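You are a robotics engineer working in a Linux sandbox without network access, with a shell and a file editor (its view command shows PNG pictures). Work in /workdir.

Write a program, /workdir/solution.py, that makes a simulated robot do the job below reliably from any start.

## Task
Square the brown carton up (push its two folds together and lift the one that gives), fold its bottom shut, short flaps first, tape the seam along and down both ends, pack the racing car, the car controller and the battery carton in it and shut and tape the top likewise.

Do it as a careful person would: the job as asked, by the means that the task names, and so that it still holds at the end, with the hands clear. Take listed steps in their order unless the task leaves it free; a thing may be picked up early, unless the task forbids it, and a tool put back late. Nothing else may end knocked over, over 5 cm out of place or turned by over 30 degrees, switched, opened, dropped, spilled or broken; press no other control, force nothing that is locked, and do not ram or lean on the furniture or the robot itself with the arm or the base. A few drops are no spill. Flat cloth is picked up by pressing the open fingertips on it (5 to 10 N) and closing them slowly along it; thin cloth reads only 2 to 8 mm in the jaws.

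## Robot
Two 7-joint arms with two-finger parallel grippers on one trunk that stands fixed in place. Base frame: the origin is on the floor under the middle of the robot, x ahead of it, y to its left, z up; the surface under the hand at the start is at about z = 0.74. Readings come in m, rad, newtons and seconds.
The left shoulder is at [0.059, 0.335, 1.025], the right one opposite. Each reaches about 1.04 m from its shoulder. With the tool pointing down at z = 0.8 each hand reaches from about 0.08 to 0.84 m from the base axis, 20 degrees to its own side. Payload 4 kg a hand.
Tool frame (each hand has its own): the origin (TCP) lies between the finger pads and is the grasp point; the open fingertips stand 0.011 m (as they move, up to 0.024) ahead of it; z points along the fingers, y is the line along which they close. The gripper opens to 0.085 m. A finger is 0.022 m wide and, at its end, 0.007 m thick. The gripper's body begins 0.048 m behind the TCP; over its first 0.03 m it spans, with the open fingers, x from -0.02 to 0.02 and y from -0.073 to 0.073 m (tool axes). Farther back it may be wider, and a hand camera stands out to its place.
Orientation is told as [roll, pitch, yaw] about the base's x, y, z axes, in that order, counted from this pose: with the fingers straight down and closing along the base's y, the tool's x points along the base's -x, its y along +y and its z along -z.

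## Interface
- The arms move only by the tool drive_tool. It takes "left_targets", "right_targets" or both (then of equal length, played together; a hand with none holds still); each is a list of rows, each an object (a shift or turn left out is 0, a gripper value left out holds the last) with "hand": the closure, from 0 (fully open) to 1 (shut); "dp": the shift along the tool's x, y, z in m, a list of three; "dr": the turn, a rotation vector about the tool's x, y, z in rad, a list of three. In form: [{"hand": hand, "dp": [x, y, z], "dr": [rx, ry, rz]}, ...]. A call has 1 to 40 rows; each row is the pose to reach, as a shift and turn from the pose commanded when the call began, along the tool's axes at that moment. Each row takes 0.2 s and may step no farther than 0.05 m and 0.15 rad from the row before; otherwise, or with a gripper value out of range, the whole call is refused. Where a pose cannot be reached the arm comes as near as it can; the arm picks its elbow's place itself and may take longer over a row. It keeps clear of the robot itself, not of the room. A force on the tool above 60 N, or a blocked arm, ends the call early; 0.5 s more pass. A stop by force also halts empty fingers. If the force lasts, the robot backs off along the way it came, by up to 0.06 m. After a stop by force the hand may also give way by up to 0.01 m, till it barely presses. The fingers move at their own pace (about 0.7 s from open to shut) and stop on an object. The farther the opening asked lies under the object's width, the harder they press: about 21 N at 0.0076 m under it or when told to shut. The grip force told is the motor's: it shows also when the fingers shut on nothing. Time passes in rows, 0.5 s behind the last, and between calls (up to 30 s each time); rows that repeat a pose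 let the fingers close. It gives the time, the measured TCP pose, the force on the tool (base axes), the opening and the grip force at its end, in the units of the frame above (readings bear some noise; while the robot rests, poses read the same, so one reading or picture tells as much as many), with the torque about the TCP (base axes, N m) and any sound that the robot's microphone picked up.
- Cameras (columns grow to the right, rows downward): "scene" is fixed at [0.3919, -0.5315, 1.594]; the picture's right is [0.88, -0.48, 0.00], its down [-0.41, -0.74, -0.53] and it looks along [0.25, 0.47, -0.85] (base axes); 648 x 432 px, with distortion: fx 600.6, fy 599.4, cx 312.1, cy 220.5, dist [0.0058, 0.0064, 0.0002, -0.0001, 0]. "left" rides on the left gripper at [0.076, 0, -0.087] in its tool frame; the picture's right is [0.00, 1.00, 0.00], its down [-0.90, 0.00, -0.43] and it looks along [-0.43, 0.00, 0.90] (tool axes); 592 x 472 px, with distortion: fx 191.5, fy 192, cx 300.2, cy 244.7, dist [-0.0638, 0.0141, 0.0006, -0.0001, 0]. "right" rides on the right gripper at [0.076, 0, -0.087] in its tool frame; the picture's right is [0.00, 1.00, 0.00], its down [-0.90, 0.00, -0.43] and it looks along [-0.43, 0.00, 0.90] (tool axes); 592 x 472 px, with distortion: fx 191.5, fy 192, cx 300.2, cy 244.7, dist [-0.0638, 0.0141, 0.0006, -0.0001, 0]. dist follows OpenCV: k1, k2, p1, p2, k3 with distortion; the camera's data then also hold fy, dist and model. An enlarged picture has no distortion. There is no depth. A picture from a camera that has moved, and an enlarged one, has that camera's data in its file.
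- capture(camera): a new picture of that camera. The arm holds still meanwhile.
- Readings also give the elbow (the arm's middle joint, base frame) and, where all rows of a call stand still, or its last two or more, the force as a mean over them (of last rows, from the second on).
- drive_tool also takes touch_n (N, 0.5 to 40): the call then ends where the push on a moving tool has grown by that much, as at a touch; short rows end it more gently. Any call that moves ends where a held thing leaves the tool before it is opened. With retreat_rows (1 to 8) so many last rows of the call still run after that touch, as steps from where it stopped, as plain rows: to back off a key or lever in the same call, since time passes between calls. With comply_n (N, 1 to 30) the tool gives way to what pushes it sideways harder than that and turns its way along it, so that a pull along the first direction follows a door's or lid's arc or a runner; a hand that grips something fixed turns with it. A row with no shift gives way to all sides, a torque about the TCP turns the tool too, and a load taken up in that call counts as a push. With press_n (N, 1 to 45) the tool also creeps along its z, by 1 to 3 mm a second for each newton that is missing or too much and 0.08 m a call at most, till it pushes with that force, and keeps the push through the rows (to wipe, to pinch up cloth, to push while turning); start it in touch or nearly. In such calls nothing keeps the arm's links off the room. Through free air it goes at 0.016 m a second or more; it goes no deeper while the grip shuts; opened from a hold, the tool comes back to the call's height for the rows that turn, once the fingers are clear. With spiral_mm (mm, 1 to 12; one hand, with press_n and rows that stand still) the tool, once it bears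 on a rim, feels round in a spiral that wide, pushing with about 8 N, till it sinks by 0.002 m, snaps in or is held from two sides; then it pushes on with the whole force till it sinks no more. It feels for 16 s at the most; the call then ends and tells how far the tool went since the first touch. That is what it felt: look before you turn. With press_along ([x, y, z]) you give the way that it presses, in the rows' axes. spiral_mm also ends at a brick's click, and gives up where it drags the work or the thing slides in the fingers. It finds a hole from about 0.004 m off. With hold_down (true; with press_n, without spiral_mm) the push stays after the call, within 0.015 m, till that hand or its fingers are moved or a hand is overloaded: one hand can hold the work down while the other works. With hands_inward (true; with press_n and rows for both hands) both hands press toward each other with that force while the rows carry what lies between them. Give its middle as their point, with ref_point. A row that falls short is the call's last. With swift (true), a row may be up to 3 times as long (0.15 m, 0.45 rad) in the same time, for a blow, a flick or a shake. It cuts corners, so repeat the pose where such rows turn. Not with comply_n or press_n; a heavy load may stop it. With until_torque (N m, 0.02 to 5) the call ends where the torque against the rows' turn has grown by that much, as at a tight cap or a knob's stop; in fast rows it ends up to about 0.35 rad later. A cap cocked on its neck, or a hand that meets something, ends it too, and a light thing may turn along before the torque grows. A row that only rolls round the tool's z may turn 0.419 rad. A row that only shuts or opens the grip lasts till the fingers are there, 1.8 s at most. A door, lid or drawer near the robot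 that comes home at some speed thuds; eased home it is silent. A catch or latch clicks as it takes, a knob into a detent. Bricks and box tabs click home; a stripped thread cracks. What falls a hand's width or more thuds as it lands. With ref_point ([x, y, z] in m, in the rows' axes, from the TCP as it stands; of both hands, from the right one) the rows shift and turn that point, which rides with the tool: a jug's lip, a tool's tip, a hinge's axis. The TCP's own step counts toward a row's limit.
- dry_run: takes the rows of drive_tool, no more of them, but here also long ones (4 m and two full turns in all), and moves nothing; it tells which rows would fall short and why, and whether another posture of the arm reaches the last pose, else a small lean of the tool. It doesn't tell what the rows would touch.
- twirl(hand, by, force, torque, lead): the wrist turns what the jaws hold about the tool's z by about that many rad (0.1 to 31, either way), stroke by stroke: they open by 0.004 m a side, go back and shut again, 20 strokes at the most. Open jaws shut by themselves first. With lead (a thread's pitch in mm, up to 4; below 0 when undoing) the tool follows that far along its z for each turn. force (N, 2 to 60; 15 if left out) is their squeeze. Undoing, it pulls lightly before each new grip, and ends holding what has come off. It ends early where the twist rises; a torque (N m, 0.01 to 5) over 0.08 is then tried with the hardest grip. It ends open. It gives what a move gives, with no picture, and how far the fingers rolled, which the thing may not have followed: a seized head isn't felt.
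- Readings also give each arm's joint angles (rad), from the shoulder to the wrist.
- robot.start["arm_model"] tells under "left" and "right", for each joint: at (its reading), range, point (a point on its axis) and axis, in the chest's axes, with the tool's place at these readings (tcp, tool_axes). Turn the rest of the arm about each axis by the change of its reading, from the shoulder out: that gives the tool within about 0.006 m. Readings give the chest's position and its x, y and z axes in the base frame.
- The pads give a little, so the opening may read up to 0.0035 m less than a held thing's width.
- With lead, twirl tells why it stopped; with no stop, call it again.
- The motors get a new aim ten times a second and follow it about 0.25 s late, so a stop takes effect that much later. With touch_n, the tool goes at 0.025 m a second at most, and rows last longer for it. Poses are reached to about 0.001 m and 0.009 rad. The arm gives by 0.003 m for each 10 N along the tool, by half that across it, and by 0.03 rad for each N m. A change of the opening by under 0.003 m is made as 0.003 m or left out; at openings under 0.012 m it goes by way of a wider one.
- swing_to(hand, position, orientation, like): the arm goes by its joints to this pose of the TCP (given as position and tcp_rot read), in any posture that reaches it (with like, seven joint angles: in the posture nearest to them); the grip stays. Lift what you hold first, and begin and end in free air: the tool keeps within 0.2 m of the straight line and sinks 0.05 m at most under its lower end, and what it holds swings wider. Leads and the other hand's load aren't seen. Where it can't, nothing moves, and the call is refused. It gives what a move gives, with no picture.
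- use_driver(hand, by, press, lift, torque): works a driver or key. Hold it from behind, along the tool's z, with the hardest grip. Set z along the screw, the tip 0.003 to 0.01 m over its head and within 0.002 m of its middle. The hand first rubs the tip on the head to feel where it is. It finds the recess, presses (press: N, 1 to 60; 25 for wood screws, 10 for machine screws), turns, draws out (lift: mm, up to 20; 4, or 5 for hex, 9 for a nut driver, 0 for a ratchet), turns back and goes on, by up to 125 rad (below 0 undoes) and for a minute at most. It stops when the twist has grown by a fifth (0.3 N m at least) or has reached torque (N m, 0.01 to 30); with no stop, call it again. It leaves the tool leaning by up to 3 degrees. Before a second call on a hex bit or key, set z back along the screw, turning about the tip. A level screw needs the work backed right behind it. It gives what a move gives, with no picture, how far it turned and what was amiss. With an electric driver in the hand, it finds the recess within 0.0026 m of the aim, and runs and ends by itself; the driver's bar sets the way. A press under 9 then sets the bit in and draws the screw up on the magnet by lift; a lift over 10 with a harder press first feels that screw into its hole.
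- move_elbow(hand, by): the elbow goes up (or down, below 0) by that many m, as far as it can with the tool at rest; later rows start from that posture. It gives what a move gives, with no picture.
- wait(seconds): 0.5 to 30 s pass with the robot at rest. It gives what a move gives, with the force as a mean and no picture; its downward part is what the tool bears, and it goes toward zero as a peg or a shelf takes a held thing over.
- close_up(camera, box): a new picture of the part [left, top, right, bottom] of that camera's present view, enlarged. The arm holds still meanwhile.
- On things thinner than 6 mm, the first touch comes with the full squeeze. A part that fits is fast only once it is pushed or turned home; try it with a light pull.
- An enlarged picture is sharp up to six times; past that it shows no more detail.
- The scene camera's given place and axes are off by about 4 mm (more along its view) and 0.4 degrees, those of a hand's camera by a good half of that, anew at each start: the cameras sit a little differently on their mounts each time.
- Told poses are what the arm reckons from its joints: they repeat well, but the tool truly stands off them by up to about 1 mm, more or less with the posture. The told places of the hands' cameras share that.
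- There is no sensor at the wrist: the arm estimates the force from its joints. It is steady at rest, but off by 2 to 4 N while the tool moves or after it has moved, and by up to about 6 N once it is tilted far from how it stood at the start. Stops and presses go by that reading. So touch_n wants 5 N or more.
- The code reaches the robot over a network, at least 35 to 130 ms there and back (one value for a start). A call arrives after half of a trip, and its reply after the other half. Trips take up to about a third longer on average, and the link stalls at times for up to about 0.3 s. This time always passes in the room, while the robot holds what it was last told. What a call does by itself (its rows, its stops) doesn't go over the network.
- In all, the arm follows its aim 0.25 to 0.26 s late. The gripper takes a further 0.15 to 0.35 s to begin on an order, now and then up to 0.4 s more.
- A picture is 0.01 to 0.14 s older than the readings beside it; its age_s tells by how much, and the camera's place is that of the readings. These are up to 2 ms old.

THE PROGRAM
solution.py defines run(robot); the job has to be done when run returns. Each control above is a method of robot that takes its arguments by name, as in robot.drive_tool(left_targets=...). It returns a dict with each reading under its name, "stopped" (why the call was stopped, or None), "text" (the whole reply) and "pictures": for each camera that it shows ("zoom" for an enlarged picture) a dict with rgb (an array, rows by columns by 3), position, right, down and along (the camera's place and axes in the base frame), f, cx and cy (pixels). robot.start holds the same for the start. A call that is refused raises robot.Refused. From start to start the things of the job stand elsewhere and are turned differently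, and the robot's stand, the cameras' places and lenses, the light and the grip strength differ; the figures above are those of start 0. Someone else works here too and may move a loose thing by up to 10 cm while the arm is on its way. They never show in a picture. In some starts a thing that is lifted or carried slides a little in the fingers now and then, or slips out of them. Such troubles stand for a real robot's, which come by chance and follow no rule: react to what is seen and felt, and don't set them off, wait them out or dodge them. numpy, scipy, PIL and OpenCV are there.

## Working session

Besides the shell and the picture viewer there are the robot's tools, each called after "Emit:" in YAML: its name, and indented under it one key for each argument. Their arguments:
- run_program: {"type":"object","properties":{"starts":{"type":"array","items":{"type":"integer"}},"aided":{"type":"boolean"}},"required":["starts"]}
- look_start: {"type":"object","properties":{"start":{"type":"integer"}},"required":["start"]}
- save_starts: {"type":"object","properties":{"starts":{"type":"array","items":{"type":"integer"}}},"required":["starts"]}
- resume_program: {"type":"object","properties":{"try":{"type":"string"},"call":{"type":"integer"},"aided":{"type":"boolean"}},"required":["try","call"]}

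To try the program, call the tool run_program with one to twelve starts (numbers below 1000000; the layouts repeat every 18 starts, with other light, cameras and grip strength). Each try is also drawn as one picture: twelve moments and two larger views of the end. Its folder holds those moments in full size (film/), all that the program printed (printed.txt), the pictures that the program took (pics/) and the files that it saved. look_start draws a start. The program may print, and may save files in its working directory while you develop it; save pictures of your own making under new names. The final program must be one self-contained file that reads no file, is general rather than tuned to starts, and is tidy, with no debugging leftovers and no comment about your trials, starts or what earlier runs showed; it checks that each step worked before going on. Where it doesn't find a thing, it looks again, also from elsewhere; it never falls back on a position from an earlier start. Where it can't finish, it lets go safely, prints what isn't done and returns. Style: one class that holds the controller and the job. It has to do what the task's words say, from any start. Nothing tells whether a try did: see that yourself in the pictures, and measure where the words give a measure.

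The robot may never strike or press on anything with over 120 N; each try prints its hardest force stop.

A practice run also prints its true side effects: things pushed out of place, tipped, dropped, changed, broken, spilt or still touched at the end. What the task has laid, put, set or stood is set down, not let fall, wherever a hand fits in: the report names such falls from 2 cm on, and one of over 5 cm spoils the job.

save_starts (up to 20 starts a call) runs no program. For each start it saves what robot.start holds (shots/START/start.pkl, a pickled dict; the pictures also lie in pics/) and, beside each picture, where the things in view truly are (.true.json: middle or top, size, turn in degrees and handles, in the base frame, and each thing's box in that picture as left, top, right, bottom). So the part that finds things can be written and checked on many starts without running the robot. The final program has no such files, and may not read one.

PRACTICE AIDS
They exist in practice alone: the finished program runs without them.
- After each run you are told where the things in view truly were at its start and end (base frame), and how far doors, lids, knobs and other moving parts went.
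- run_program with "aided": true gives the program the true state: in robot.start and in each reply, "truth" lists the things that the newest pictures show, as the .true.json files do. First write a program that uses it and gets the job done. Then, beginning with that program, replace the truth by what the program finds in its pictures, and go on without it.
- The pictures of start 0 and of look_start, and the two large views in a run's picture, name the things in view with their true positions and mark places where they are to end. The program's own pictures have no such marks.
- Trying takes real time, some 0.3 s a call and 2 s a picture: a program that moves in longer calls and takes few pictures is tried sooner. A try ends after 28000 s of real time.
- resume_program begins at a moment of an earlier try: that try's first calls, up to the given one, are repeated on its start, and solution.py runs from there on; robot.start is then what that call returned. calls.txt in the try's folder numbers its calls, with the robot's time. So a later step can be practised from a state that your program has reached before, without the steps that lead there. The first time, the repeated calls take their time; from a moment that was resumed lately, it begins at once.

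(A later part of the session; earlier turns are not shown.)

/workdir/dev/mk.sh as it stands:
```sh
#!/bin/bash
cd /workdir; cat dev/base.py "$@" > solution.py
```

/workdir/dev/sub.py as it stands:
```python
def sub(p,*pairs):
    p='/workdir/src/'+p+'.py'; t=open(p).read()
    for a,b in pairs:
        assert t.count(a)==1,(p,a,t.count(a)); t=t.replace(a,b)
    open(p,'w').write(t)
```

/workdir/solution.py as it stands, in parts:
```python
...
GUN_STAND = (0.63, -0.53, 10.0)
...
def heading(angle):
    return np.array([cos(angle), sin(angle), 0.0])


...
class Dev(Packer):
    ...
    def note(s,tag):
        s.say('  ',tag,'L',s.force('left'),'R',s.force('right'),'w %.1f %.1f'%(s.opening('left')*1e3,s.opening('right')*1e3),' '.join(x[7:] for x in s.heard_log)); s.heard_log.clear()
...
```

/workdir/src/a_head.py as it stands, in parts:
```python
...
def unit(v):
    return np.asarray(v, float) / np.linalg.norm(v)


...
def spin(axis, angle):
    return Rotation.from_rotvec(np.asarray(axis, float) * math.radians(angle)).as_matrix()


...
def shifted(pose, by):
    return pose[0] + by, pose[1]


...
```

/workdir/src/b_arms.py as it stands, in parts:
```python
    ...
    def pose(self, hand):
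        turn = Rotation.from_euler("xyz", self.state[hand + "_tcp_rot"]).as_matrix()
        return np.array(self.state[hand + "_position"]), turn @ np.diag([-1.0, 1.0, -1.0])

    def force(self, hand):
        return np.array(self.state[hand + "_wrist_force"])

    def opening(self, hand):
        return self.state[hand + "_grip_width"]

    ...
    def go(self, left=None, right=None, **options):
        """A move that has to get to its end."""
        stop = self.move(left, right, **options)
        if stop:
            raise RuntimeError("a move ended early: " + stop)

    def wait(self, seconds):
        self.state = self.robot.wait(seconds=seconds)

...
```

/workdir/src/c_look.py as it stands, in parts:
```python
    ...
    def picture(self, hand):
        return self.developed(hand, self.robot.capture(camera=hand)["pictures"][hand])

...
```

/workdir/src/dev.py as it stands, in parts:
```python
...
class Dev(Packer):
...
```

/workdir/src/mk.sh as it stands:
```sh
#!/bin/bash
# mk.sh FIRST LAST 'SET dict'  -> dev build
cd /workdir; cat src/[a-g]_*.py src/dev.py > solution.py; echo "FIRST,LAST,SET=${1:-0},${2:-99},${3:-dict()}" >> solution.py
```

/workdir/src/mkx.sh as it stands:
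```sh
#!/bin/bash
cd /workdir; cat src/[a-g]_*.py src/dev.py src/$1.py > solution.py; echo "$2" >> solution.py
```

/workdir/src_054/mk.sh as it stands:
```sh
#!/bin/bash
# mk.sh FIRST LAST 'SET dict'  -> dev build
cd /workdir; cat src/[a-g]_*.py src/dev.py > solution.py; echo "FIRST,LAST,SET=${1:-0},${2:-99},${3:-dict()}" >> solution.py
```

View /workdir/tmp/m.png

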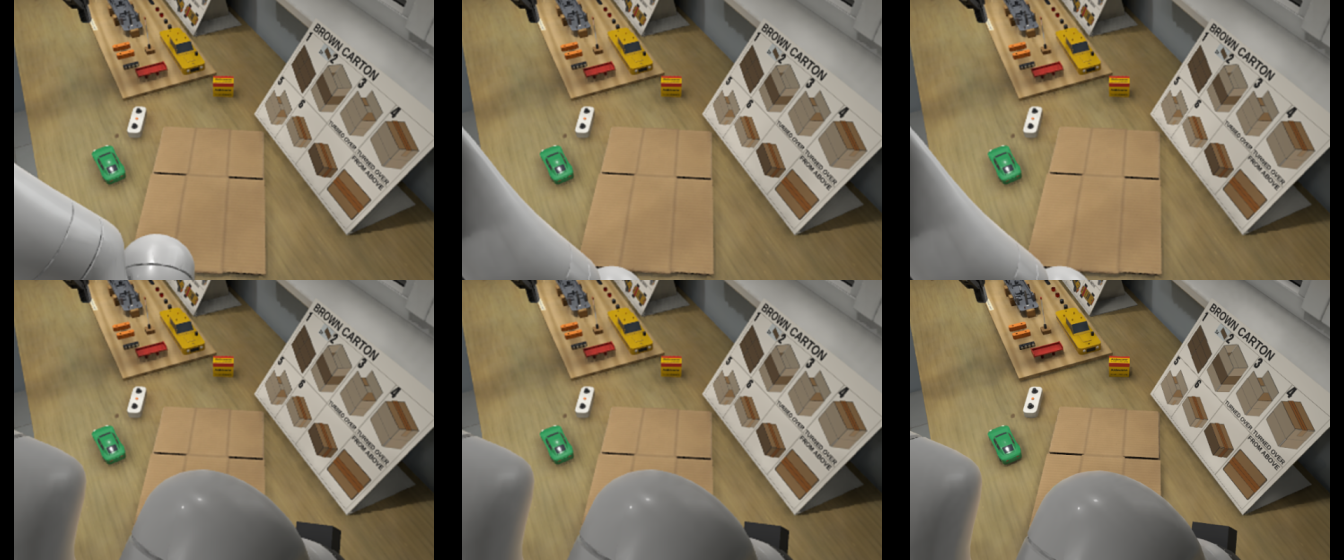

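```bash
cd /workdir; cat > src/x3.py <<'E'
def probe(s,tag):
    s.picture('right'); g=s.T.get('red tape gun'); p,R=s.pose('right')
    if not g: print(tag,'unseen',s.opening('right')); return
    c=np.array(g['centre']); h=np.array(g['handles'][0]); u=unit(c-h)
    print('%-7s tcp'%tag,p*1e3,'handle in tool',R.T@(h-p)*1e3,'dist %.0f'%(np.linalg.norm(h-p)*1e3),'dip %.0f'%math.degrees(math.asin(-u[2])),'tilt',g['tilt'],'foot %.0f'%(g['foot_top_z'][0]*1e3-740),'F',s.force('right'),'w%.1f'%(s.opening('right')*1e3))
def run(robot):
    s=Dev(robot)
    try:
        probe(s,'0'); pose=s.goal['right']
        for k in range(1,7):
            s.go(right=shifted(pose,0.051*k*Z),step=0.02); probe(s,'up')
        s.wait(4); probe(s,'wait')
        p,R=s.goal['right']
        for k in (15,30,45):
            s.go(right=(p,spin(Y,k)@R)); probe(s,'tilt')
        s.wait(4); probe(s,'wait')
    finally:
        pickle.dump(s.log,open('log.pkl','wb')); pickle.dump(s.moves,open('moves.pkl','wb'))
E
src/mkx.sh x3 ""; tail -5 runs/063_start8/calls.txt
```

```text
18 21.2 s capture
19 24.5 s drive_tool
20 26.4 s drive_tool
21 30.3 s drive_tool
22 34.2 s drive_tool
```

Emit:
resume_program:
  try: "063_start8"
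  call: 20
  aided: true

```text
start 8: the program crashed; ended at 44 s after 21 calls; force stops 0; side effects: none; picture: runs/064_start8/film.png
truly, at the start (base frame, m): racing car middle [0.407, 0.065, 0.758], turned 96.0 degrees; brown carton inside top [0.599, -0.01, 0.828], turned -119.0 degrees; car controller middle [0.515, 0.179, 0.756], turned -117.0 degrees; battery carton middle [0.787, 0.203, 0.766], turned -27.0 degrees; spoiler middle [0.615, 0.355, 0.771], turned -90.0 degrees; brown carton back bottom flap middle [0.474, -0.135, 0.752], turned to 0.0 degrees (shut 90.0, open 0.0); brown carton right bottom flap middle [0.461, -0.168, 0.745], turned to -0.0 degrees (shut 90.0, open 0.0); brown carton back wall middle [0.557, -0.18, 0.752], turned to 178.0 degrees (shut 90.0, open 0.0); lamp bar middle [0.57, 0.428, 0.76], turned -90.0 degrees; brown carton right wall middle [0.54, -0.211, 0.745], turned to 2.0 degrees (shut 90.0, open 0.0); brown carton left bottom flap middle [0.576, 0.043, 0.749], turned to 0.0 degrees (shut 90.0, open 0.0); aerial tube middle [0.65, 0.485, 0.818], turned -90.0 degrees; brown carton front bottom flap middle [0.556, 0.014, 0.742], turned to 0.0 degrees (shut 90.0, open 0.0); bumper middle [0.57, 0.492, 0.762], turned -90.0 degrees; brown carton back top flap middle [0.639, -0.225, 0.752], turned to 0.0 degrees (shut 90.0, open 0.0); brown carton right top flap middle [0.619, -0.254, 0.745], turned to -0.0 degrees (shut 90.0, open 0.0)
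truly, at the end (base frame, m): racing car middle [0.407, 0.065, 0.758], turned 96.0 degrees; brown carton inside top [0.595, -0.004, 0.829], turned -115.0 degrees; car controller middle [0.515, 0.179, 0.756], turned -117.0 degrees; battery carton middle [0.787, 0.203, 0.766], turned -27.0 degrees; spoiler middle [0.615, 0.355, 0.771], turned -90.0 degrees; lamp bar middle [0.57, 0.428, 0.76], turned -90.0 degrees; red tape gun middle [0.584, -0.334, 0.769], turned -96.0 degrees; brown carton left bottom flap middle [0.569, 0.047, 0.749], turned to 0.1 degrees (shut 90.0, open 0.0); brown carton front bottom flap middle [0.551, 0.017, 0.742], turned to 0.0 degrees (shut 90.0, open 0.0); aerial tube middle [0.65, 0.485, 0.818], turned -90.0 degrees; bumper middle [0.57, 0.492, 0.762], turned -90.0 degrees; brown carton left wall middle [0.65, 0.008, 0.749], turned to 2.0 degrees (shut 90.0, open 0.0); bumper middle [0.57, 0.542, 0.762], turned -90.0 degrees; truck body middle [0.743, 0.435, 0.784], turned -90.0 degrees; brown carton right wall middle [0.547, -0.208, 0.744], turned to 2.0 degrees (shut 90.0, open 0.0)
truly, parts that move: brown carton back bottom flap turns from 90 (shut) to 0 (open) degrees: 0 at the start, 0 to 0 on the way, 0 at the end; brown carton right bottom flap turns from 90 (shut) to 0 (open) degrees: -0 at the start, -0 to -0 on the way, -0 at the end; brown carton back wall turns from 90 (shut) to 0 (open) degrees: 178 at the start, 178 to 178 on the way, 178 at the end; brown carton right wall turns from 90 (shut) to 0 (open) degrees: 2 at the start, 2 to 2 on the way, 2 at the end; brown carton left bottom flap turns from 90 (shut) to 0 (open) degrees: 0 at the start, 0 to 0.1 on the way, 0.1 at the end; brown carton front bottom flap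 turns from 90 (shut) to 0 (open) degrees: 0 at the start, 0 to 0 on the way, 0 at the end; brown carton back top flap turns from 90 (shut) to 0 (open) degrees: 0 at the start, 0 to 0 on the way, 0 at the end; brown carton right top flap turns from 90 (shut) to 0 (open) degrees: -0 at the start, -0 to -0 on the way, -0 at the end
0       tcp [ 400.3 -466.9  771.4] handle in tool [38.4 -0.5  2.4] dist 38 dip -0 tilt 0 foot 0 F [-0.9 -0.6  1.3] w21.8
up      tcp [ 400.4 -466.6  822.6] handle in tool [40.6  0.3  9.2] dist 42 dip 11 tilt 11 foot -3 F [ 2.1 -0.6 -2.6] w21.8
up      tcp [ 400.2 -467.2  873.5] handle in tool [41.5 -0.4 16.5] dist 45 dip 21 tilt 22 foot -4 F [ 0.9 -2.  -4. ] w21.8
up      tcp [ 400.  -466.9  924.6] handle in tool [42.7 -0.4 23.8] dist 49 dip 34 tilt 35 foot -5 F [ 1.  -1.1 -1.5] w21.8
up      tcp [ 400.5 -467.   976.7] handle in tool [41.2 -0.2 32.9] dist 53 dip 50 tilt 51 foot -7 F [ 0.   0.3 -1.1] w21.8
up      tcp [ 400.1 -466.6 1027. ] handle in tool [33.4 -0.3 44.1] dist 55 dip 73 tilt 76 foot -5 F [ 2.5  0.1 -2.2] w21.8
up      tcp [ 400.4 -466.8 1078.7] handle in tool [  5.5 -92.6 131.9] dist 161 dip 62 tilt 91 foot -37 F [ 1.2  0.6 -0.2] w5.9
wait    tcp [ 400.6 -466.6 1078.3] handle in tool [ 161.2 -259.3  309.3] dist 435 dip 1 tilt 180 foot -1 F [ 1.4 -0.4  1.7] w0.0
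tilt    tcp [ 400.2 -466.4 1077.9] handle in tool [ 230.7 -274.7  245. ] dist 434 dip 1 tilt 180 foot -1 F [0.9 0.3 1.7] w0.0
tilt    tcp [ 400.7 -466.6 1077.5] handle in tool [ 283.  -286.1  162.7] dist 434 dip 1 tilt 180 foot -1 F [ 0.6 -0.8  0.7] w0.0
Traceback (most recent call last):
  File "solution.py", line 1483, in run
    s.go(right=(p,spin(Y,k)@R)); probe(s,'tilt')
    ~~~~^^^^^^^^^^^^^^^^^^^^^^^
  File "solution.py", line 317, in go
    raise RuntimeError("a move ended early: " + stop)
RuntimeError: a move ended early: right hand out of reach, approached as far as the arm can: row 2 (row 2: joint 6 at its end (1 is at the shoulder); short by 0.0 m and 0.105 rad)
```

```bash
cd /workdir
python - <<'E'
import sys; sys.path.insert(0,'dev')
from sub import sub
sub('e_tape',('''        ahead, length = heading(GUN_STAND[2])''','''        del self.loads["right"]
        raise RuntimeError("upside down")
        ahead, length = heading(GUN_STAND[2])'''))
sub('c_look',('''            self.note("plate %s %.1f" % (np.round(100 * tints[0] @ (X + Y)), misfit * 1e3))
''',''))
E
src/mk.sh 0 99 "dict()"; python -c "import ast;ast.parse(open('solution.py').read())"
```

```text
(no output)
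```

Emit:
run_program:
  starts: [0,1,5,9,10,11,12,15,17,14]
  aided: true

```text
start 0: the program ran to its end; ended at 667 s after 308 calls; force stops 0; side effects: none; picture: runs/065_start0/film.png
truly, at the start (base frame, m): racing car middle [0.758, 0.018, 0.758], turned 94.0 degrees; brown carton inside top [0.597, -0.063, 0.828], turned -178.0 degrees; car controller middle [0.68, 0.145, 0.756], turned -96.0 degrees; battery carton middle [0.83, 0.157, 0.766], turned -42.0 degrees; brown carton back top flap middle [0.431, -0.205, 0.752], turned to 0.0 degrees (shut 90.0, open 0.0); brown carton back wall middle [0.428, -0.112, 0.752], turned to 178.0 degrees (shut 90.0, open 0.0); brown carton front top flap middle [0.601, -0.201, 0.742], turned to 0.0 degrees (shut 90.0, open 0.0); brown carton left top flap middle [0.636, -0.196, 0.749], turned to 0.0 degrees (shut 90.0, open 0.0); brown carton left wall middle [0.633, -0.106, 0.749], turned to 2.0 degrees (shut 90.0, open 0.0); brown carton back bottom flap middle [0.426, -0.018, 0.752], turned to 0.0 degrees (shut 90.0, open 0.0); brown carton front bottom flap middle [0.596, -0.013, 0.742], turned to 0.0 degrees (shut 90.0, open 0.0); brown carton left bottom flap middle [0.631, -0.016, 0.749], turned to 0.0 degrees (shut 90.0, open 0.0); spoiler middle [0.665, 0.305, 0.771], turned -90.0 degrees; lamp bar middle [0.62, 0.378, 0.76], turned -90.0 degrees; red tape gun middle [0.679, -0.491, 0.769], turned 10.0 degrees
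truly, at the end (base frame, m): brown carton middle [0.474, -0.064, 0.792], turned 19.0 degrees; spoiler middle [0.665, 0.305, 0.771], turned -90.0 degrees; lamp bar middle [0.62, 0.378, 0.76], turned -90.0 degrees; brown carton back top flap middle [0.513, -0.188, 0.843], turned to 90.3 degrees (shut 90.0, open 0.0); brown carton back wall middle [0.527, -0.229, 0.792], turned to 89.2 degrees (shut 90.0, open 0.0); brown carton left top flap middle [0.426, -0.172, 0.839], turned to 90.0 degrees (shut 90.0, open 0.0); red tape gun middle [0.679, -0.492, 0.769], turned 10.0 degrees; bumper middle [0.62, 0.442, 0.762], turned -90.0 degrees; aerial tube middle [0.7, 0.435, 0.818], turned -90.0 degrees; brown carton front top flap middle [0.487, -0.104, 0.843], turned to 90.3 degrees (shut 90.0, open 0.0); brown carton left wall middle [0.385, -0.185, 0.792], turned to 90.8 degrees (shut 90.0, open 0.0); bumper middle [0.62, 0.492, 0.762], turned -90.0 degrees; brown carton right top flap middle [0.575, -0.12, 0.839], turned to 90.0 degrees (shut 90.0, open 0.0)
truly, parts that move: brown carton back top flap turns from 90 (shut) to 0 (open) degrees: 0 at the start, -1 to 90.3 on the way, 90.3 at the end; brown carton back wall turns from 90 (shut) to 0 (open) degrees: 178 at the start, 46.3 to 178 on the way, 89.2 at the end; brown carton front top flap turns from 90 (shut) to 0 (open) degrees: 0 at the start, -1 to 90.3 on the way, 90.3 at the end; brown carton left top flap turns from 90 (shut) to 0 (open) degrees: 0 at the start, 0 to 90.9 on the way, 90 at the end; brown carton left wall turns from 90 (shut) to 0 (open) degrees: 2 at the start, 2 to 133.7 on the way, 90.8 at the end; brown carton back bottom flap turns from 90 (shut) to 0 (open) degrees: 0 at the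 start, -1.5 to 90.3 on the way, 90 at the end; brown carton front bottom flap turns from 90 (shut) to 0 (open) degrees: 0 at the start, -1.5 to 90.3 on the way, 90 at the end; brown carton left bottom flap turns from 90 (shut) to 0 (open) degrees: 0 at the start, 0 to 91.1 on the way, 89.7 at the end
The carton is packed and taped.
t667

start 1: the program ran to its end; ended at 912 s after 492 calls; force stops 0; side effects: none; picture: runs/065_start1/film.png
truly, at the start (base frame, m): brown carton middle [0.553, -0.21, 0.742], turned -81.0 degrees; racing car middle [0.396, 0.012, 0.758], turned 32.0 degrees; brown carton inside top [0.508, -0.217, 0.828], turned -81.0 degrees; car controller middle [0.534, 0.037, 0.756], turned -92.0 degrees; battery carton middle [0.606, 0.02, 0.766], turned 26.0 degrees; brown carton back bottom flap middle [0.485, -0.392, 0.752], turned to 0.0 degrees (shut 90.0, open 0.0); brown carton back wall middle [0.578, -0.378, 0.752], turned to 178.0 degrees (shut 90.0, open 0.0); spoiler middle [0.565, 0.205, 0.771], turned -90.0 degrees; brown carton front bottom flap middle [0.46, -0.224, 0.742], turned to 0.0 degrees (shut 90.0, open 0.0); brown carton back top flap middle [0.671, -0.364, 0.752], turned to 0.0 degrees (shut 90.0, open 0.0); brown carton left bottom flap middle [0.458, -0.189, 0.749], turned to 0.0 degrees (shut 90.0, open 0.0); brown carton left wall middle [0.547, -0.175, 0.749], turned to 2.0 degrees (shut 90.0, open 0.0); brown carton left top flap middle [0.636, -0.162, 0.749], turned to 0.0 degrees (shut 90.0, open 0.0); red tape gun middle [0.594, -0.586, 0.769], turned 5.0 degrees; truck body middle [0.693, 0.285, 0.784], turned -90.0 degrees; lamp bar middle [0.52, 0.278, 0.76], turned -90.0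 degrees
truly, at the end (base frame, m): brown carton middle [0.472, -0.058, 0.792], turned 19.0 degrees; racing car middle [0.538, -0.125, 0.764], turned -71.0 degrees; brown carton inside top [0.5, -0.14, 0.748], turned 19.0 degrees; car controller middle [0.475, -0.14, 0.762], turned 110.0 degrees; battery carton middle [0.423, -0.165, 0.774], turned -71.0 degrees; spoiler middle [0.565, 0.205, 0.771], turned -90.0 degrees; lamp bar middle [0.52, 0.278, 0.76], turned -90.0 degrees; aerial tube middle [0.6, 0.335, 0.818], turned -90.0 degrees; bumper middle [0.52, 0.342, 0.762], turned -90.0 degrees; brown carton back top flap middle [0.531, -0.22, 0.886], turned to 1.4 degrees (shut 90.0, open 0.0); brown carton front top flap middle [0.472, -0.058, 0.886], turned to -0.3 degrees (shut 90.0, open 0.0); truck body middle [0.693, 0.285, 0.784], turned -90.0 degrees; red tape gun middle [0.597, -0.585, 0.769], turned 5.0 degrees; brown carton left top flap middle [0.386, -0.179, 0.882], turned to 0.0 degrees (shut 90.0, open 0.0); brown carton back wall middle [0.531, -0.221, 0.792], turned to 91.3 degrees (shut 90.0, open 0.0); brown carton right top flap middle [0.617, -0.1, 0.882], turned to -0.0 degrees (shut 90.0, open 0.0)
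truly, parts that move: brown carton back bottom flap turns from 90 (shut) to 0 (open) degrees: 0 at the start, -1.3 to 90.3 on the way, 90.1 at the end; brown carton back wall turns from 90 (shut) to 0 (open) degrees: 178 at the start, 46.1 to 178 on the way, 91.3 at the end; brown carton front bottom flap turns from 90 (shut) to 0 (open) degrees: 0 at the start, -1.5 to 90.3 on the way, 90.2 at the end; brown carton back top flap turns from 90 (shut) to 0 (open) degrees: 0 at the start, -0.6 to 2.2 on the way, 1.4 at the end; brown carton left bottom flap turns from 90 (shut) to 0 (open) degrees: 0 at the start, 0 to 91.9 on the way, 89.9 at the end; brown carton left wall turns from 90 (shut) to 0 (open) degrees: 2 at the start, 2 to 133.9 on the way, 88.7 at the end; brown carton left top flap turns from 90 (shut) to 0 (open) degrees: 0 at the start, 0 to 0 on the way, 0 at the end; brown carton front top flap turns from 90 (shut) to 0 (open) degrees: 0 at the start, -0.3 to 4 on the way, -0.3 at the end
t532 Trouble: the battery carton is not to be seen
t573 Trouble: the battery carton is not to be seen
t614 Trouble: the battery carton is not to be seen
t656 Trouble: the battery carton is not to be seen
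t697 Trouble: the battery carton is not to be seen
t739 Trouble: the battery carton is not to be seen
t780 Trouble: the battery carton is not to be seen
t821 Trouble: the battery carton is not to be seen
t861 Trouble: the battery carton is not to be seen
t902 Trouble: the battery carton is not to be seen
Not done: pack the goods, fold its top, tape its top
t912

start 5: the program ran to its end; ended at 644 s after 338 calls; force stops 0; side effects: none; picture: runs/065_start5/film.png
truly, at the start (base frame, m): brown carton middle [0.627, -0.228, 0.742], turned -94.0 degrees; racing car middle [0.44, -0.079, 0.758], turned -80.0 degrees; brown carton inside top [0.583, -0.225, 0.828], turned -94.0 degrees; car controller middle [0.681, 0.005, 0.756], turned -133.0 degrees; battery carton middle [0.808, -0.051, 0.766], turned -20.0 degrees; brown carton back bottom flap middle [0.522, -0.391, 0.752], turned to 0.0 degrees (shut 90.0, open 0.0); brown carton back wall middle [0.616, -0.397, 0.752], turned to 178.0 degrees (shut 90.0, open 0.0); brown carton back top flap middle [0.709, -0.404, 0.752], turned to 0.0 degrees (shut 90.0, open 0.0); brown carton left bottom flap middle [0.54, -0.187, 0.749], turned to 0.0 degrees (shut 90.0, open 0.0); brown carton front bottom flap middle [0.533, -0.221, 0.742], turned to 0.0 degrees (shut 90.0, open 0.0); spoiler middle [0.665, 0.155, 0.771], turned -90.0 degrees; lamp bar middle [0.62, 0.228, 0.76], turned -90.0 degrees; brown carton left wall middle [0.629, -0.193, 0.749], turned to 2.0 degrees (shut 90.0, open 0.0); brown carton front top flap middle [0.721, -0.234, 0.742], turned to 0.0 degrees (shut 90.0, open 0.0); red tape gun middle [0.763, -0.611, 0.769], turned -6.0 degrees; bumper middle [0.62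, 0.292, 0.762], turned -90.0 degrees
truly, at the end (base frame, m): brown carton middle [0.474, -0.057, 0.792], turned 19.0 degrees; racing car middle [0.433, 0.455, 0.758], turned 180.0 degrees; car controller middle [0.374, 0.4, 0.756], turned -1.0 degrees; battery carton middle [0.374, 0.311, 0.766], turned -179.0 degrees; brown carton back top flap middle [0.528, -0.222, 0.886], turned to 1.4 degrees (shut 90.0, open 0.0); brown carton front top flap middle [0.474, -0.057, 0.886], turned to -0.6 degrees (shut 90.0, open 0.0); brown carton left top flap middle [0.386, -0.179, 0.882], turned to 0.0 degrees (shut 90.0, open 0.0); brown carton back wall middle [0.528, -0.223, 0.792], turned to 89.4 degrees (shut 90.0, open 0.0); brown carton right top flap middle [0.617, -0.101, 0.882], turned to 0.1 degrees (shut 90.0, open 0.0); brown carton left wall middle [0.386, -0.179, 0.792], turned to 90.6 degrees (shut 90.0, open 0.0); truck body middle [0.793, 0.235, 0.784], turned -90.0 degrees
truly, parts that move: brown carton back bottom flap turns from 90 (shut) to 0 (open) degrees: 0 at the start, -1.4 to 90.3 on the way, 90.2 at the end; brown carton back wall turns from 90 (shut) to 0 (open) degrees: 178 at the start, 45.8 to 178 on the way, 89.4 at the end; brown carton back top flap turns from 90 (shut) to 0 (open) degrees: 0 at the start, -1.2 to 2.4 on the way, 1.4 at the end; brown carton left bottom flap turns from 90 (shut) to 0 (open) degrees: 0 at the start, 0 to 91.7 on the way, 89.9 at the end; brown carton front bottom flap turns from 90 (shut) to 0 (open) degrees: 0 at the start, -1.5 to 90.3 on the way, 90.2 at the end; brown carton left wall turns from 90 (shut) to 0 (open) degrees: 2 at the start, 2 to 134.2 on the way, 90.6 at the end; brown carton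 front top flap turns from 90 (shut) to 0 (open) degrees: 0 at the start, -0.7 to 2.2 on the way, -0.6 at the end; brown carton left top flap turns from 90 (shut) to 0 (open) degrees: 0 at the start, 0 to 0 on the way, 0 at the end
t418 Trouble: a move ended early: stopped in row 4 (left hand): the force on the tool changed by as much as was asked; the commanded pose now lies on the row's line, as far along as the tool got
t441 Trouble: a move ended early: stopped in row 4 (left hand): the force on the tool changed by as much as was asked; the commanded pose now lies on the row's line, as far along as the tool got
t464 Trouble: a move ended early: stopped in row 4 (left hand): the force on the tool changed by as much as was asked; the commanded pose now lies on the row's line, as far along as the tool got
t492 Trouble: a move ended early: stopped in row 4 (left hand): the force on the tool changed by as much as was asked; the commanded pose now lies on the row's line, as far along as the tool got
t516 Trouble: a move ended early: stopped in row 4 (left hand): the force on the tool changed by as much as was asked; the commanded pose now lies on the row's line, as far along as the tool got
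t539 Trouble: a move ended early: stopped in row 4 (left hand): the force on the tool changed by as much as was asked; the commanded pose now lies on the row's line, as far along as the tool got
t562 Trouble: a move ended early: stopped in row 4 (left hand): the force on the tool changed by as much as was asked; the commanded pose now lies on the row's line, as far along as the tool got
t587 Trouble: a move ended early: stopped in row 4 (left hand): the force on the tool changed by as much as was asked; the commanded pose now lies on the row's line, as far along as the tool got
t610 Trouble: a move ended early: stopped in row 4 (left hand): the force on the tool changed by as much as was asked; the commanded pose now lies on the row's line, as far along as the tool got
t634 Trouble: a move ended early: stopped in row 4 (left hand): the force on the tool changed by as much as was asked; the commanded pose now lies on the row's line, as far along as the tool got
Not done: pack the goods, fold its top, tape its top
t644

start 9: the program ran to its end; ended at 648 s after 302 calls; force stops 0; side effects: none; picture: runs/065_start9/film.png
truly, at the start (base frame, m): racing car middle [0.49, -0.033, 0.758], turned -116.0 degrees; brown carton inside top [0.614, -0.191, 0.828], turned -108.0 degrees; car controller middle [0.821, 0.06, 0.756], turned 111.0 degrees; battery carton middle [0.692, 0.096, 0.766], turned 150.0 degrees; brown carton back bottom flap middle [0.513, -0.336, 0.752], turned to 0.0 degrees (shut 90.0, open 0.0); brown carton right bottom flap middle [0.506, -0.371, 0.745], turned to -0.0 degrees (shut 90.0, open 0.0); brown carton back wall middle [0.602, -0.366, 0.752], turned to 178.0 degrees (shut 90.0, open 0.0); spoiler middle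 [0.615, 0.205, 0.771], turned -90.0 degrees; red tape gun middle [0.514, -0.572, 0.769], turned -3.0 degrees; brown carton back top flap middle [0.691, -0.396, 0.752], turned to 0.0 degrees (shut 90.0, open 0.0); lamp bar middle [0.57, 0.278, 0.76], turned -90.0 degrees; brown carton front bottom flap middle [0.567, -0.175, 0.742], turned to 0.0 degrees (shut 90.0, open 0.0); brown carton left bottom flap middle [0.582, -0.143, 0.749], turned to 0.0 degrees (shut 90.0, open 0.0); brown carton left wall middle [0.667, -0.172, 0.749], turned to 2.0 degrees (shut 90.0, open 0.0); bumper middle [0.57, 0.342, 0.762], turned -90.0 degrees; aerial tube middle [0.65, 0.335, 0.818], turned -90.0 degrees
truly, at the end (base frame, m): brown carton middle [0.471, -0.065, 0.792], turned 20.0 degrees; battery carton middle [0.376, 0.4, 0.766], turned 0.0 degrees; lamp bar middle [0.57, 0.278, 0.76], turned -90.0 degrees; spoiler middle [0.615, 0.205, 0.771], turned -90.0 degrees; red tape gun middle [0.515, -0.572, 0.769], turned -3.0 degrees; bumper middle [0.57, 0.342, 0.762], turned -90.0 degrees; aerial tube middle [0.65, 0.335, 0.818], turned -90.0 degrees; bumper middle [0.57, 0.392, 0.762], turned -90.0 degrees; brown carton back top flap middle [0.523, -0.185, 0.843], turned to 90.2 degrees (shut 90.0, open 0.0); brown carton back wall middle [0.538, -0.225, 0.792], turned to 92.2 degrees (shut 90.0, open 0.0); brown carton left top flap middle [0.43, -0.171, 0.839], turned to 90.0 degrees (shut 90.0, open 0.0); truck body middle [0.743, 0.285, 0.784], turned -90.0 degrees; brown carton front top flap middle [0.486, -0.105, 0.843], turned to 90.3 degrees (shut 90.0, open 0.0); brown carton left wall middle [0.39, -0.188, 0.792], turned to 87.8 degrees (shut 90.0, open 0.0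); brown carton right top flap middle [0.579, -0.119, 0.839], turned to 90.0 degrees (shut 90.0, open 0.0)
truly, parts that move: brown carton back bottom flap turns from 90 (shut) to 0 (open) degrees: 0 at the start, -1.5 to 90.3 on the way, 90 at the end; brown carton right bottom flap turns from 90 (shut) to 0 (open) degrees: -0 at the start, -0 to 92.6 on the way, 89.7 at the end; brown carton back wall turns from 90 (shut) to 0 (open) degrees: 178 at the start, 46 to 178 on the way, 92.2 at the end; brown carton back top flap turns from 90 (shut) to 0 (open) degrees: 0 at the start, -1 to 90.3 on the way, 90.2 at the end; brown carton front bottom flap turns from 90 (shut) to 0 (open) degrees: 0 at the start, -1.5 to 90.3 on the way, 90 at the end; brown carton left bottom flap turns from 90 (shut) to 0 (open) degrees: 0 at the start, 0 to 93 on the way, 89.7 at the end; brown carton left wall turns from 90 (shut) to 0 (open) degrees: 2 at the start, 2 to 134 on the way, 87.8 at the end; brown carton front top flap turns from 90 (shut) to 0 (open) degrees: 0 at the start, -0.1 to 90.3 on the way, 90.3 at the end
t414 Trouble: a move ended early: the racing car slipped out of the fingers
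The carton is packed and taped.
t648

start 10: the program ran to its end; ended at 435 s after 195 calls; force stops 1, the hardest at 76 N; side effects: none; picture: runs/065_start10/film.png
truly, at the start (base frame, m): brown carton middle [0.651, -0.171, 0.742], turned -93.0 degrees; racing car middle [0.462, -0.02, 0.758], turned 88.0 degrees; brown carton inside top [0.606, -0.168, 0.828], turned -93.0 degrees; car controller middle [0.622, 0.029, 0.756], turned 127.0 degrees; battery carton middle [0.763, 0.071, 0.766], turned 60.0 degrees; brown carton back bottom flap middle [0.547, -0.335, 0.752], turned to 0.0 degrees (shut 90.0, open 0.0); brown carton right bottom flap middle [0.549, -0.37, 0.745], turned to -0.0 degrees (shut 90.0, open 0.0); spoiler middle [0.615, 0.205, 0.771], turned -90.0 degrees; lamp bar middle [0.57, 0.278, 0.76], turned -90.0 degrees; brown carton front bottom flap middle [0.557, -0.165, 0.742], turned to 0.0 degrees (shut 90.0, open 0.0); brown carton back wall middle [0.641, -0.341, 0.752], turned to 178.0 degrees (shut 90.0, open 0.0); brown carton right wall middle [0.639, -0.376, 0.745], turned to 2.0 degrees (shut 90.0, open 0.0); brown carton left bottom flap middle [0.563, -0.131, 0.749], turned to 0.0 degrees (shut 90.0, open 0.0); bumper middle [0.57, 0.342, 0.762], turned -90.0 degrees; aerial tube middle [0.65, 0.335, 0.818], turned -90.0 degrees; brown carton left wall middle [0.653, -0.136, 0.749], turned to 2.0 degrees (shut 90.0, open 0.0)
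truly, at the end (base frame, m): brown carton middle [0.457, -0.048, 0.876], turned -160.0 degrees; racing car middle [0.379, 0.49, 0.758], turned 0.0 degrees; brown carton inside top [0.486, -0.13, 0.921], turned -160.0 degrees; car controller middle [0.376, 0.4, 0.756], turned 0.0 degrees; battery carton middle [0.376, 0.305, 0.766], turned 180.0 degrees; lamp bar middle [0.57, 0.278, 0.76], turned -90.0 degrees; spoiler middle [0.615, 0.205, 0.771], turned -90.0 degrees; brown carton back bottom flap middle [0.5, -0.181, 0.953], turned to 52.5 degrees (shut 90.0, open 0.0); bumper middle [0.57, 0.342, 0.762], turned -90.0 degrees; brown carton front bottom flap middle [0.468, -0.081, 0.953], turned to 52.5 degrees (shut 90.0, open 0.0); brown carton back wall middle [0.512, -0.213, 0.876], turned to 91.2 degrees (shut 90.0, open 0.0); bumper middle [0.57, 0.392, 0.762], turned -90.0 degrees; brown carton right bottom flap middle [0.41, -0.158, 0.924], turned to 88.3 degrees (shut 90.0, open 0.0); brown carton left bottom flap middle [0.558, -0.104, 0.924], turned to 88.3 degrees (shut 90.0, open 0.0); brown carton right wall middle [0.369, -0.172, 0.876], turned to 88.8 degrees (shut 90.0, open 0.0); truck body middle [0.743, 0.296, 0.784], turned -91.0 degrees
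truly, parts that move: brown carton back bottom flap turns from 90 (shut) to 0 (open) degrees: 0 at the start, -1.3 to 90.3 on the way, 52.5 at the end; brown carton right bottom flap turns from 90 (shut) to 0 (open) degrees: -0 at the start, -0 to 91.5 on the way, 88.3 at the end; brown carton front bottom flap turns from 90 (shut) to 0 (open) degrees: 0 at the start, -1.5 to 90.3 on the way, 52.5 at the end; brown carton back wall turns from 90 (shut) to 0 (open) degrees: 178 at the start, 46.7 to 178 on the way, 91.2 at the end; brown carton right wall turns from 90 (shut) to 0 (open) degrees: 2 at the start, 2 to 133.3 on the way, 88.8 at the end; brown carton left bottom flap turns from 90 (shut) to 0 (open) degrees: 0 at the start, 0 to 91.6 on the way, 88.3 at the end; brown carton left wall turns from 90 (shut) to 0 (open) degrees: 2 at the start, 2 to 133.3 on the way, 88.8 at the end; brown carton back top flap turns from 90 (shut) to 0 (open) degrees: 0 at the start, -5.1 to 7.6 on the way, -0.5 at the end
t314 Trouble: a move ended early: the tape gun slipped out of the fingers
t327 Trouble: a move ended early: stopped in row 8 (right hand): the arm was blocked (upper arm on the other arm); the commanded pose is now the measured one
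t352 Trouble: a move ended early: right hand out of reach, approached as far as the arm can: row 8 (row 8: the arm would meet the other arm; short by 0.013 m and 0.0 rad)
t374 Trouble: a move ended early: stopped in row 2 (left hand): the force on the tool passed its limit at 76 N (the readings are from after the stop) (hand on the other arm); the commanded pose is now the measured one
t390 Trouble: a move ended early: right hand out of reach, approached as far as the arm can: row 1 (row 1: the arm would meet the other arm; short by 0.005 m and 0.052 rad)
t409 Trouble: a move ended early: right hand out of reach, approached as far as the arm can: row 3 (row 3: the arm would meet the other arm; short by 0.015 m and 0.157 rad)
Not done: tape its bottom, turn it over, pack the goods, fold its top, tape its top
t435

start 11: the program ran to its end; ended at 623 s after 281 calls; force stops 0; side effects: none; picture: runs/065_start11/film.png
truly, at the start (base frame, m): racing car middle [0.54, 0.094, 0.758], turned -82.0 degrees; brown carton inside top [0.6, -0.11, 0.828], turned -123.0 degrees; car controller middle [0.428, -0.005, 0.756], turned -64.0 degrees; battery carton middle [0.672, 0.124, 0.766], turned -89.0 degrees; spoiler middle [0.615, 0.255, 0.771], turned -90.0 degrees; brown carton back top flap middle [0.624, -0.328, 0.752], turned to 0.0 degrees (shut 90.0, open 0.0); brown carton back wall middle [0.545, -0.277, 0.752], turned to 178.0 degrees (shut 90.0, open 0.0); lamp bar middle [0.57, 0.328, 0.76], turned -90.0 degrees; brown carton right bottom flap middle [0.45, -0.257, 0.745], turned to -0.0 degrees (shut 90.0, open 0.0); brown carton back bottom flap middle [0.466, -0.226, 0.752], turned to 0.0 degrees (shut 90.0, open 0.0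); aerial tube middle [0.65, 0.385, 0.818], turned -90.0 degrees; bumper middle [0.57, 0.392, 0.762], turned -90.0 degrees; red tape gun middle [0.654, -0.524, 0.769], turned -1.0 degrees; truck body middle [0.743, 0.335, 0.784], turned -90.0 degrees; bumper middle [0.57, 0.442, 0.762], turned -90.0 degrees; brown carton left bottom flap middle [0.581, -0.056, 0.749], turned to 0.0 degrees (shut 90.0, open 0.0)
truly, at the end (base frame, m): brown carton middle [0.47, -0.064, 0.792], turned 19.0 degrees; battery carton middle [0.376, 0.31, 0.766], turned 180.0 degrees; spoiler middle [0.615, 0.255, 0.771], turned -90.0 degrees; lamp bar middle [0.57, 0.328, 0.76], turned -90.0 degrees; aerial tube middle [0.65, 0.385, 0.818], turned -90.0 degrees; bumper middle [0.57, 0.392, 0.762], turned -90.0 degrees; brown carton back top flap middle [0.515, -0.186, 0.843], turned to 90.3 degrees (shut 90.0, open 0.0); red tape gun middle [0.656, -0.524, 0.769], turned 0.0 degrees; brown carton back wall middle [0.53, -0.227, 0.792], turned to 90.6 degrees (shut 90.0, open 0.0); brown carton left top flap middle [0.426, -0.171, 0.839], turned to 90.0 degrees (shut 90.0, open 0.0); truck body middle [0.743, 0.335, 0.784], turned -90.0 degrees; brown carton front top flap middle [0.485, -0.104, 0.843], turned to 90.3 degrees (shut 90.0, open 0.0); brown carton left wall middle [0.385, -0.186, 0.792], turned to 89.4 degrees (shut 90.0, open 0.0); brown carton right top flap middle [0.574, -0.12, 0.839], turned to 90.0 degrees (shut 90.0, open 0.0)
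truly, parts that move: brown carton back top flap turns from 90 (shut) to 0 (open) degrees: 0 at the start, -1 to 90.3 on the way, 90.3 at the end; brown carton back wall turns from 90 (shut) to 0 (open) degrees: 178 at the start, 45.4 to 178 on the way, 90.6 at the end; brown carton right bottom flap turns from 90 (shut) to 0 (open) degrees: -0 at the start, -0 to 91.5 on the way, 89.7 at the end; brown carton back bottom flap turns from 90 (shut) to 0 (open) degrees: 0 at the start, -1.3 to 90.3 on the way, 90 at the end; brown carton left bottom flap turns from 90 (shut) to 0 (open) degrees: 0 at the start, 0 to 91.8 on the way, 89.7 at the end; brown carton front top flap turns from 90 (shut) to 0 (open) degrees: 0 at the start, -0.5 to 90.3 on the way, 90.3 at the end; brown carton front bottom flap turns from 90 (shut) to 0 (open) degrees: 0 at the start, -1.5 to 90.3 on the way, 90 at the end; brown carton left wall turns from 90 (shut) to 0 (open) degrees: 2 at the start, 2 to 134.6 on the way, 89.4 at the end
The carton is packed and taped.
t623

start 12: the program ran to its end; ended at 729 s after 338 calls; force stops 0; side effects: none; picture: runs/065_start12/film.png
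truly, at the start (base frame, m): racing car middle [0.404, 0.167, 0.758], turned -7.0 degrees; brown carton inside top [0.485, -0.025, 0.828], turned -149.0 degrees; car controller middle [0.655, 0.143, 0.756], turned 49.0 degrees; battery carton middle [0.773, 0.119, 0.766], turned 118.0 degrees; spoiler middle [0.565, 0.305, 0.771], turned -90.0 degrees; brown carton front top flap middle [0.556, -0.143, 0.742], turned to 0.0 degrees (shut 90.0, open 0.0); brown carton left top flap middle [0.584, -0.122, 0.749], turned to 0.0 degrees (shut 90.0, open 0.0); brown carton back top flap middle [0.411, -0.231, 0.752], turned to 0.0 degrees (shut 90.0, open 0.0); lamp bar middle [0.52, 0.378, 0.76], turned -90.0 degrees; brown carton left wall middle [0.538, -0.045, 0.749], turned to 2.0 degrees (shut 90.0, open 0.0); brown carton back wall middle [0.363, -0.151, 0.752], turned to 178.0 degrees (shut 90.0, open 0.0); brown carton right top flap middle [0.379, -0.246, 0.745], turned to -0.0 degrees (shut 90.0, open 0.0); aerial tube middle [0.6, 0.435, 0.818], turned -90.0 degrees; brown carton right wall middle [0.332, -0.169, 0.745], turned to 2.0 degrees (shut 90.0, open 0.0); bumper middle [0.52, 0.442, 0.762], turned -90.0 degrees; brown carton front bottom flap middle [0.459, 0.017, 0.742], turned to 0.0 degrees (shut 90.0, open 0.0)
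truly, at the end (base frame, m): brown carton middle [0.469, -0.062, 0.792], turned 20.0 degrees; spoiler middle [0.565, 0.305, 0.771], turned -90.0 degrees; lamp bar middle [0.52, 0.378, 0.76], turned -90.0 degrees; red tape gun middle [0.577, -0.504, 0.769], turned -11.0 degrees; aerial tube middle [0.6, 0.435, 0.818], turned -90.0 degrees; bumper middle [0.52, 0.442, 0.762], turned -90.0 degrees; brown carton back top flap middle [0.519, -0.183, 0.843], turned to 90.2 degrees (shut 90.0, open 0.0); truck body middle [0.693, 0.385, 0.784], turned -90.0 degrees; brown carton back wall middle [0.534, -0.224, 0.792], turned to 92.2 degrees (shut 90.0, open 0.0); brown carton left top flap middle [0.427, -0.168, 0.839], turned to 90.0 degrees (shut 90.0, open 0.0); bumper middle [0.52, 0.492, 0.762], turned -90.0 degrees; brown carton front top flap middle [0.484, -0.103, 0.843], turned to 90.3 degrees (shut 90.0, open 0.0); brown carton left wall middle [0.387, -0.184, 0.792], turned to 87.8 degrees (shut 90.0, open 0.0); brown carton right top flap middle [0.576, -0.118, 0.839], turned to 90.0 degrees (shut 90.0, open 0.0)
truly, parts that move: brown carton front top flap turns from 90 (shut) to 0 (open) degrees: 0 at the start, -0.4 to 90.3 on the way, 90.3 at the end; brown carton left top flap turns from 90 (shut) to 0 (open) degrees: 0 at the start, 0 to 90.8 on the way, 90 at the end; brown carton back top flap turns from 90 (shut) to 0 (open) degrees: 0 at the start, -0.6 to 90.3 on the way, 90.2 at the end; brown carton left wall turns from 90 (shut) to 0 (open) degrees: 2 at the start, 2 to 134.3 on the way, 87.8 at the end; brown carton back wall turns from 90 (shut) to 0 (open) degrees: 178 at the start, 45.7 to 178 on the way, 92.2 at the end; brown carton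 right top flap turns from 90 (shut) to 0 (open) degrees: -0 at the start, -0.1 to 90.6 on the way, 90 at the end; brown carton right wall turns from 90 (shut) to 0 (open) degrees: 2 at the start, 2 to 134.3 on the way, 87.8 at the end; brown carton front bottom flap turns from 90 (shut) to 0 (open) degrees: 0 at the start, -1.5 to 90.3 on the way, 90 at the end
t505 Trouble: a move ended early: the battery carton slipped out of the fingers
The carton is packed and taped.
t729

start 15: the program ran to its end; ended at 457 s after 233 calls; force stops 0; side effects: none; picture: runs/065_start15/film.png
truly, at the start (base frame, m): racing car middle [0.47, 0.202, 0.758], turned -168.0 degrees; brown carton inside top [0.556, -0.111, 0.828], turned 172.0 degrees; car controller middle [0.624, 0.055, 0.756], turned 161.0 degrees; battery carton middle [0.689, 0.177, 0.766], turned -81.0 degrees; spoiler middle [0.665, 0.305, 0.771], turned -90.0 degrees; brown carton left top flap middle [0.571, -0.249, 0.749], turned to 0.0 degrees (shut 90.0, open 0.0); brown carton front top flap middle [0.536, -0.247, 0.742], turned to 0.0 degrees (shut 90.0, open 0.0); brown carton left wall middle [0.584, -0.16, 0.749], turned to 2.0 degrees (shut 90.0, open 0.0); brown carton back top flap middle [0.368, -0.223, 0.752], turned to 0.0 degrees (shut 90.0, open 0.0); lamp bar middle [0.62, 0.378, 0.76], turned -90.0 degrees; brown carton back wall middle [0.382, -0.13, 0.752], turned to 178.0 degrees (shut 90.0, open 0.0); brown carton left bottom flap middle [0.597, -0.071, 0.749], turned to 0.0 degrees (shut 90.0, open 0.0); brown carton front bottom flap middle [0.563, -0.062, 0.742], turned to 0.0 degrees (shut 90.0, open 0.0); brown carton back bottom flap middle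 [0.395, -0.037, 0.752], turned to 0.0 degrees (shut 90.0, open 0.0); bumper middle [0.62, 0.442, 0.762], turned -90.0 degrees; aerial tube middle [0.7, 0.435, 0.818], turned -90.0 degrees
truly, at the end (base frame, m): brown carton middle [0.526, -0.039, 0.876], turned -161.0 degrees; racing car middle [0.377, 0.49, 0.758], turned -180.0 degrees; car controller middle [0.377, 0.4, 0.756], turned 0.0 degrees; battery carton middle [0.393, 0.31, 0.766], turned 180.0 degrees; brown carton front bottom flap middle [0.526, -0.039, 0.97], turned to -0.0 degrees (shut 90.0, open 0.0); brown carton back bottom flap middle [0.58, -0.203, 0.97], turned to 1.1 degrees (shut 90.0, open 0.0); brown carton right bottom flap middle [0.471, -0.15, 0.949], turned to 53.4 degrees (shut 90.0, open 0.0); spoiler middle [0.665, 0.305, 0.771], turned -90.0 degrees; brown carton back wall middle [0.58, -0.204, 0.876], turned to 90.8 degrees (shut 90.0, open 0.0); lamp bar middle [0.62, 0.378, 0.76], turned -90.0 degrees; brown carton right wall middle [0.438, -0.161, 0.876], turned to 89.2 degrees (shut 90.0, open 0.0); brown carton left bottom flap middle [0.635, -0.093, 0.949], turned to 53.5 degrees (shut 90.0, open 0.0); bumper middle [0.62, 0.442, 0.762], turned -90.0 degrees; brown carton front top flap middle [0.526, -0.04, 0.783], turned to 0.9 degrees (shut 90.0, open 0.0); aerial tube middle [0.7, 0.435, 0.818], turned -90.0 degrees; bumper middle [0.62, 0.492, 0.762], turned -90.0 degrees
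truly, parts that move: brown carton left top flap turns from 90 (shut) to 0 (open) degrees: 0 at the start, 0 to 0 on the way, -0 at the end; brown carton front top flap turns from 90 (shut) to 0 (open) degrees: 0 at the start, 0 to 6.4 on the way, 0.9 at the end; brown carton left wall turns from 90 (shut) to 0 (open) degrees: 2 at the start, 2 to 134.2 on the way, 89.2 at the end; brown carton back top flap turns from 90 (shut) to 0 (open) degrees: 0 at the start, -2.9 to 0.5 on the way, 0.4 at the end; brown carton back wall turns from 90 (shut) to 0 (open) degrees: 178 at the start, 45.8 to 178 on the way, 90.8 at the end; brown carton left bottom flap turns from 90 (shut) to 0 (open) degrees: 0 at the start, 0 to 91.3 on the way, 53.5 at the end; brown carton front bottom flap turns from 90 (shut) to 0 (open) degrees: 0 at the start, -1.5 to 0.3 on the way, -0 at the end; brown carton back bottom flap turns from 90 (shut) to 0 (open) degrees: 0 at the start, -1.4 to 4.8 on the way, 1.1 at the end
t64 Trouble: a move ended early: the car controller slipped out of the fingers
t270 Trouble: the right hand does not bear on the flaps
t360 Trouble: the carton does not come to the work place
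t447 Trouble: the carton does not come to the work place
Not done: fold its bottom, tape its bottom, turn it over, pack the goods, fold its top, tape its top
t457

start 17: the program ran to its end; ended at 656 s after 304 calls; force stops 0; side effects: none; picture: runs/065_start17/film.png
truly, at the start (base frame, m): racing car middle [0.527, 0.148, 0.758], turned -47.0 degrees; brown carton inside top [0.649, -0.083, 0.828], turned -155.0 degrees; car controller middle [0.701, 0.164, 0.756], turned -97.0 degrees; battery carton middle [0.854, 0.141, 0.766], turned 129.0 degrees; brown carton back wall middle [0.514, -0.195, 0.752], turned to 178.0 degrees (shut 90.0, open 0.0); brown carton right bottom flap middle [0.444, -0.128, 0.745], turned to -0.0 degrees (shut 90.0, open 0.0); brown carton back bottom flap middle [0.475, -0.11, 0.752], turned to 0.0 degrees (shut 90.0, open 0.0); brown carton back top flap middle [0.554, -0.28, 0.752], turned to 0.0 degrees (shut 90.0, open 0.0); spoiler middle [0.665, 0.305, 0.771], turned -90.0 degrees; lamp bar middle [0.62, 0.378, 0.76], turned -90.0 degrees; brown carton front bottom flap middle [0.629, -0.038, 0.742], turned to 0.0 degrees (shut 90.0, open 0.0); brown carton left bottom flap middle [0.662, -0.027, 0.749], turned to 0.0 degrees (shut 90.0, open 0.0)
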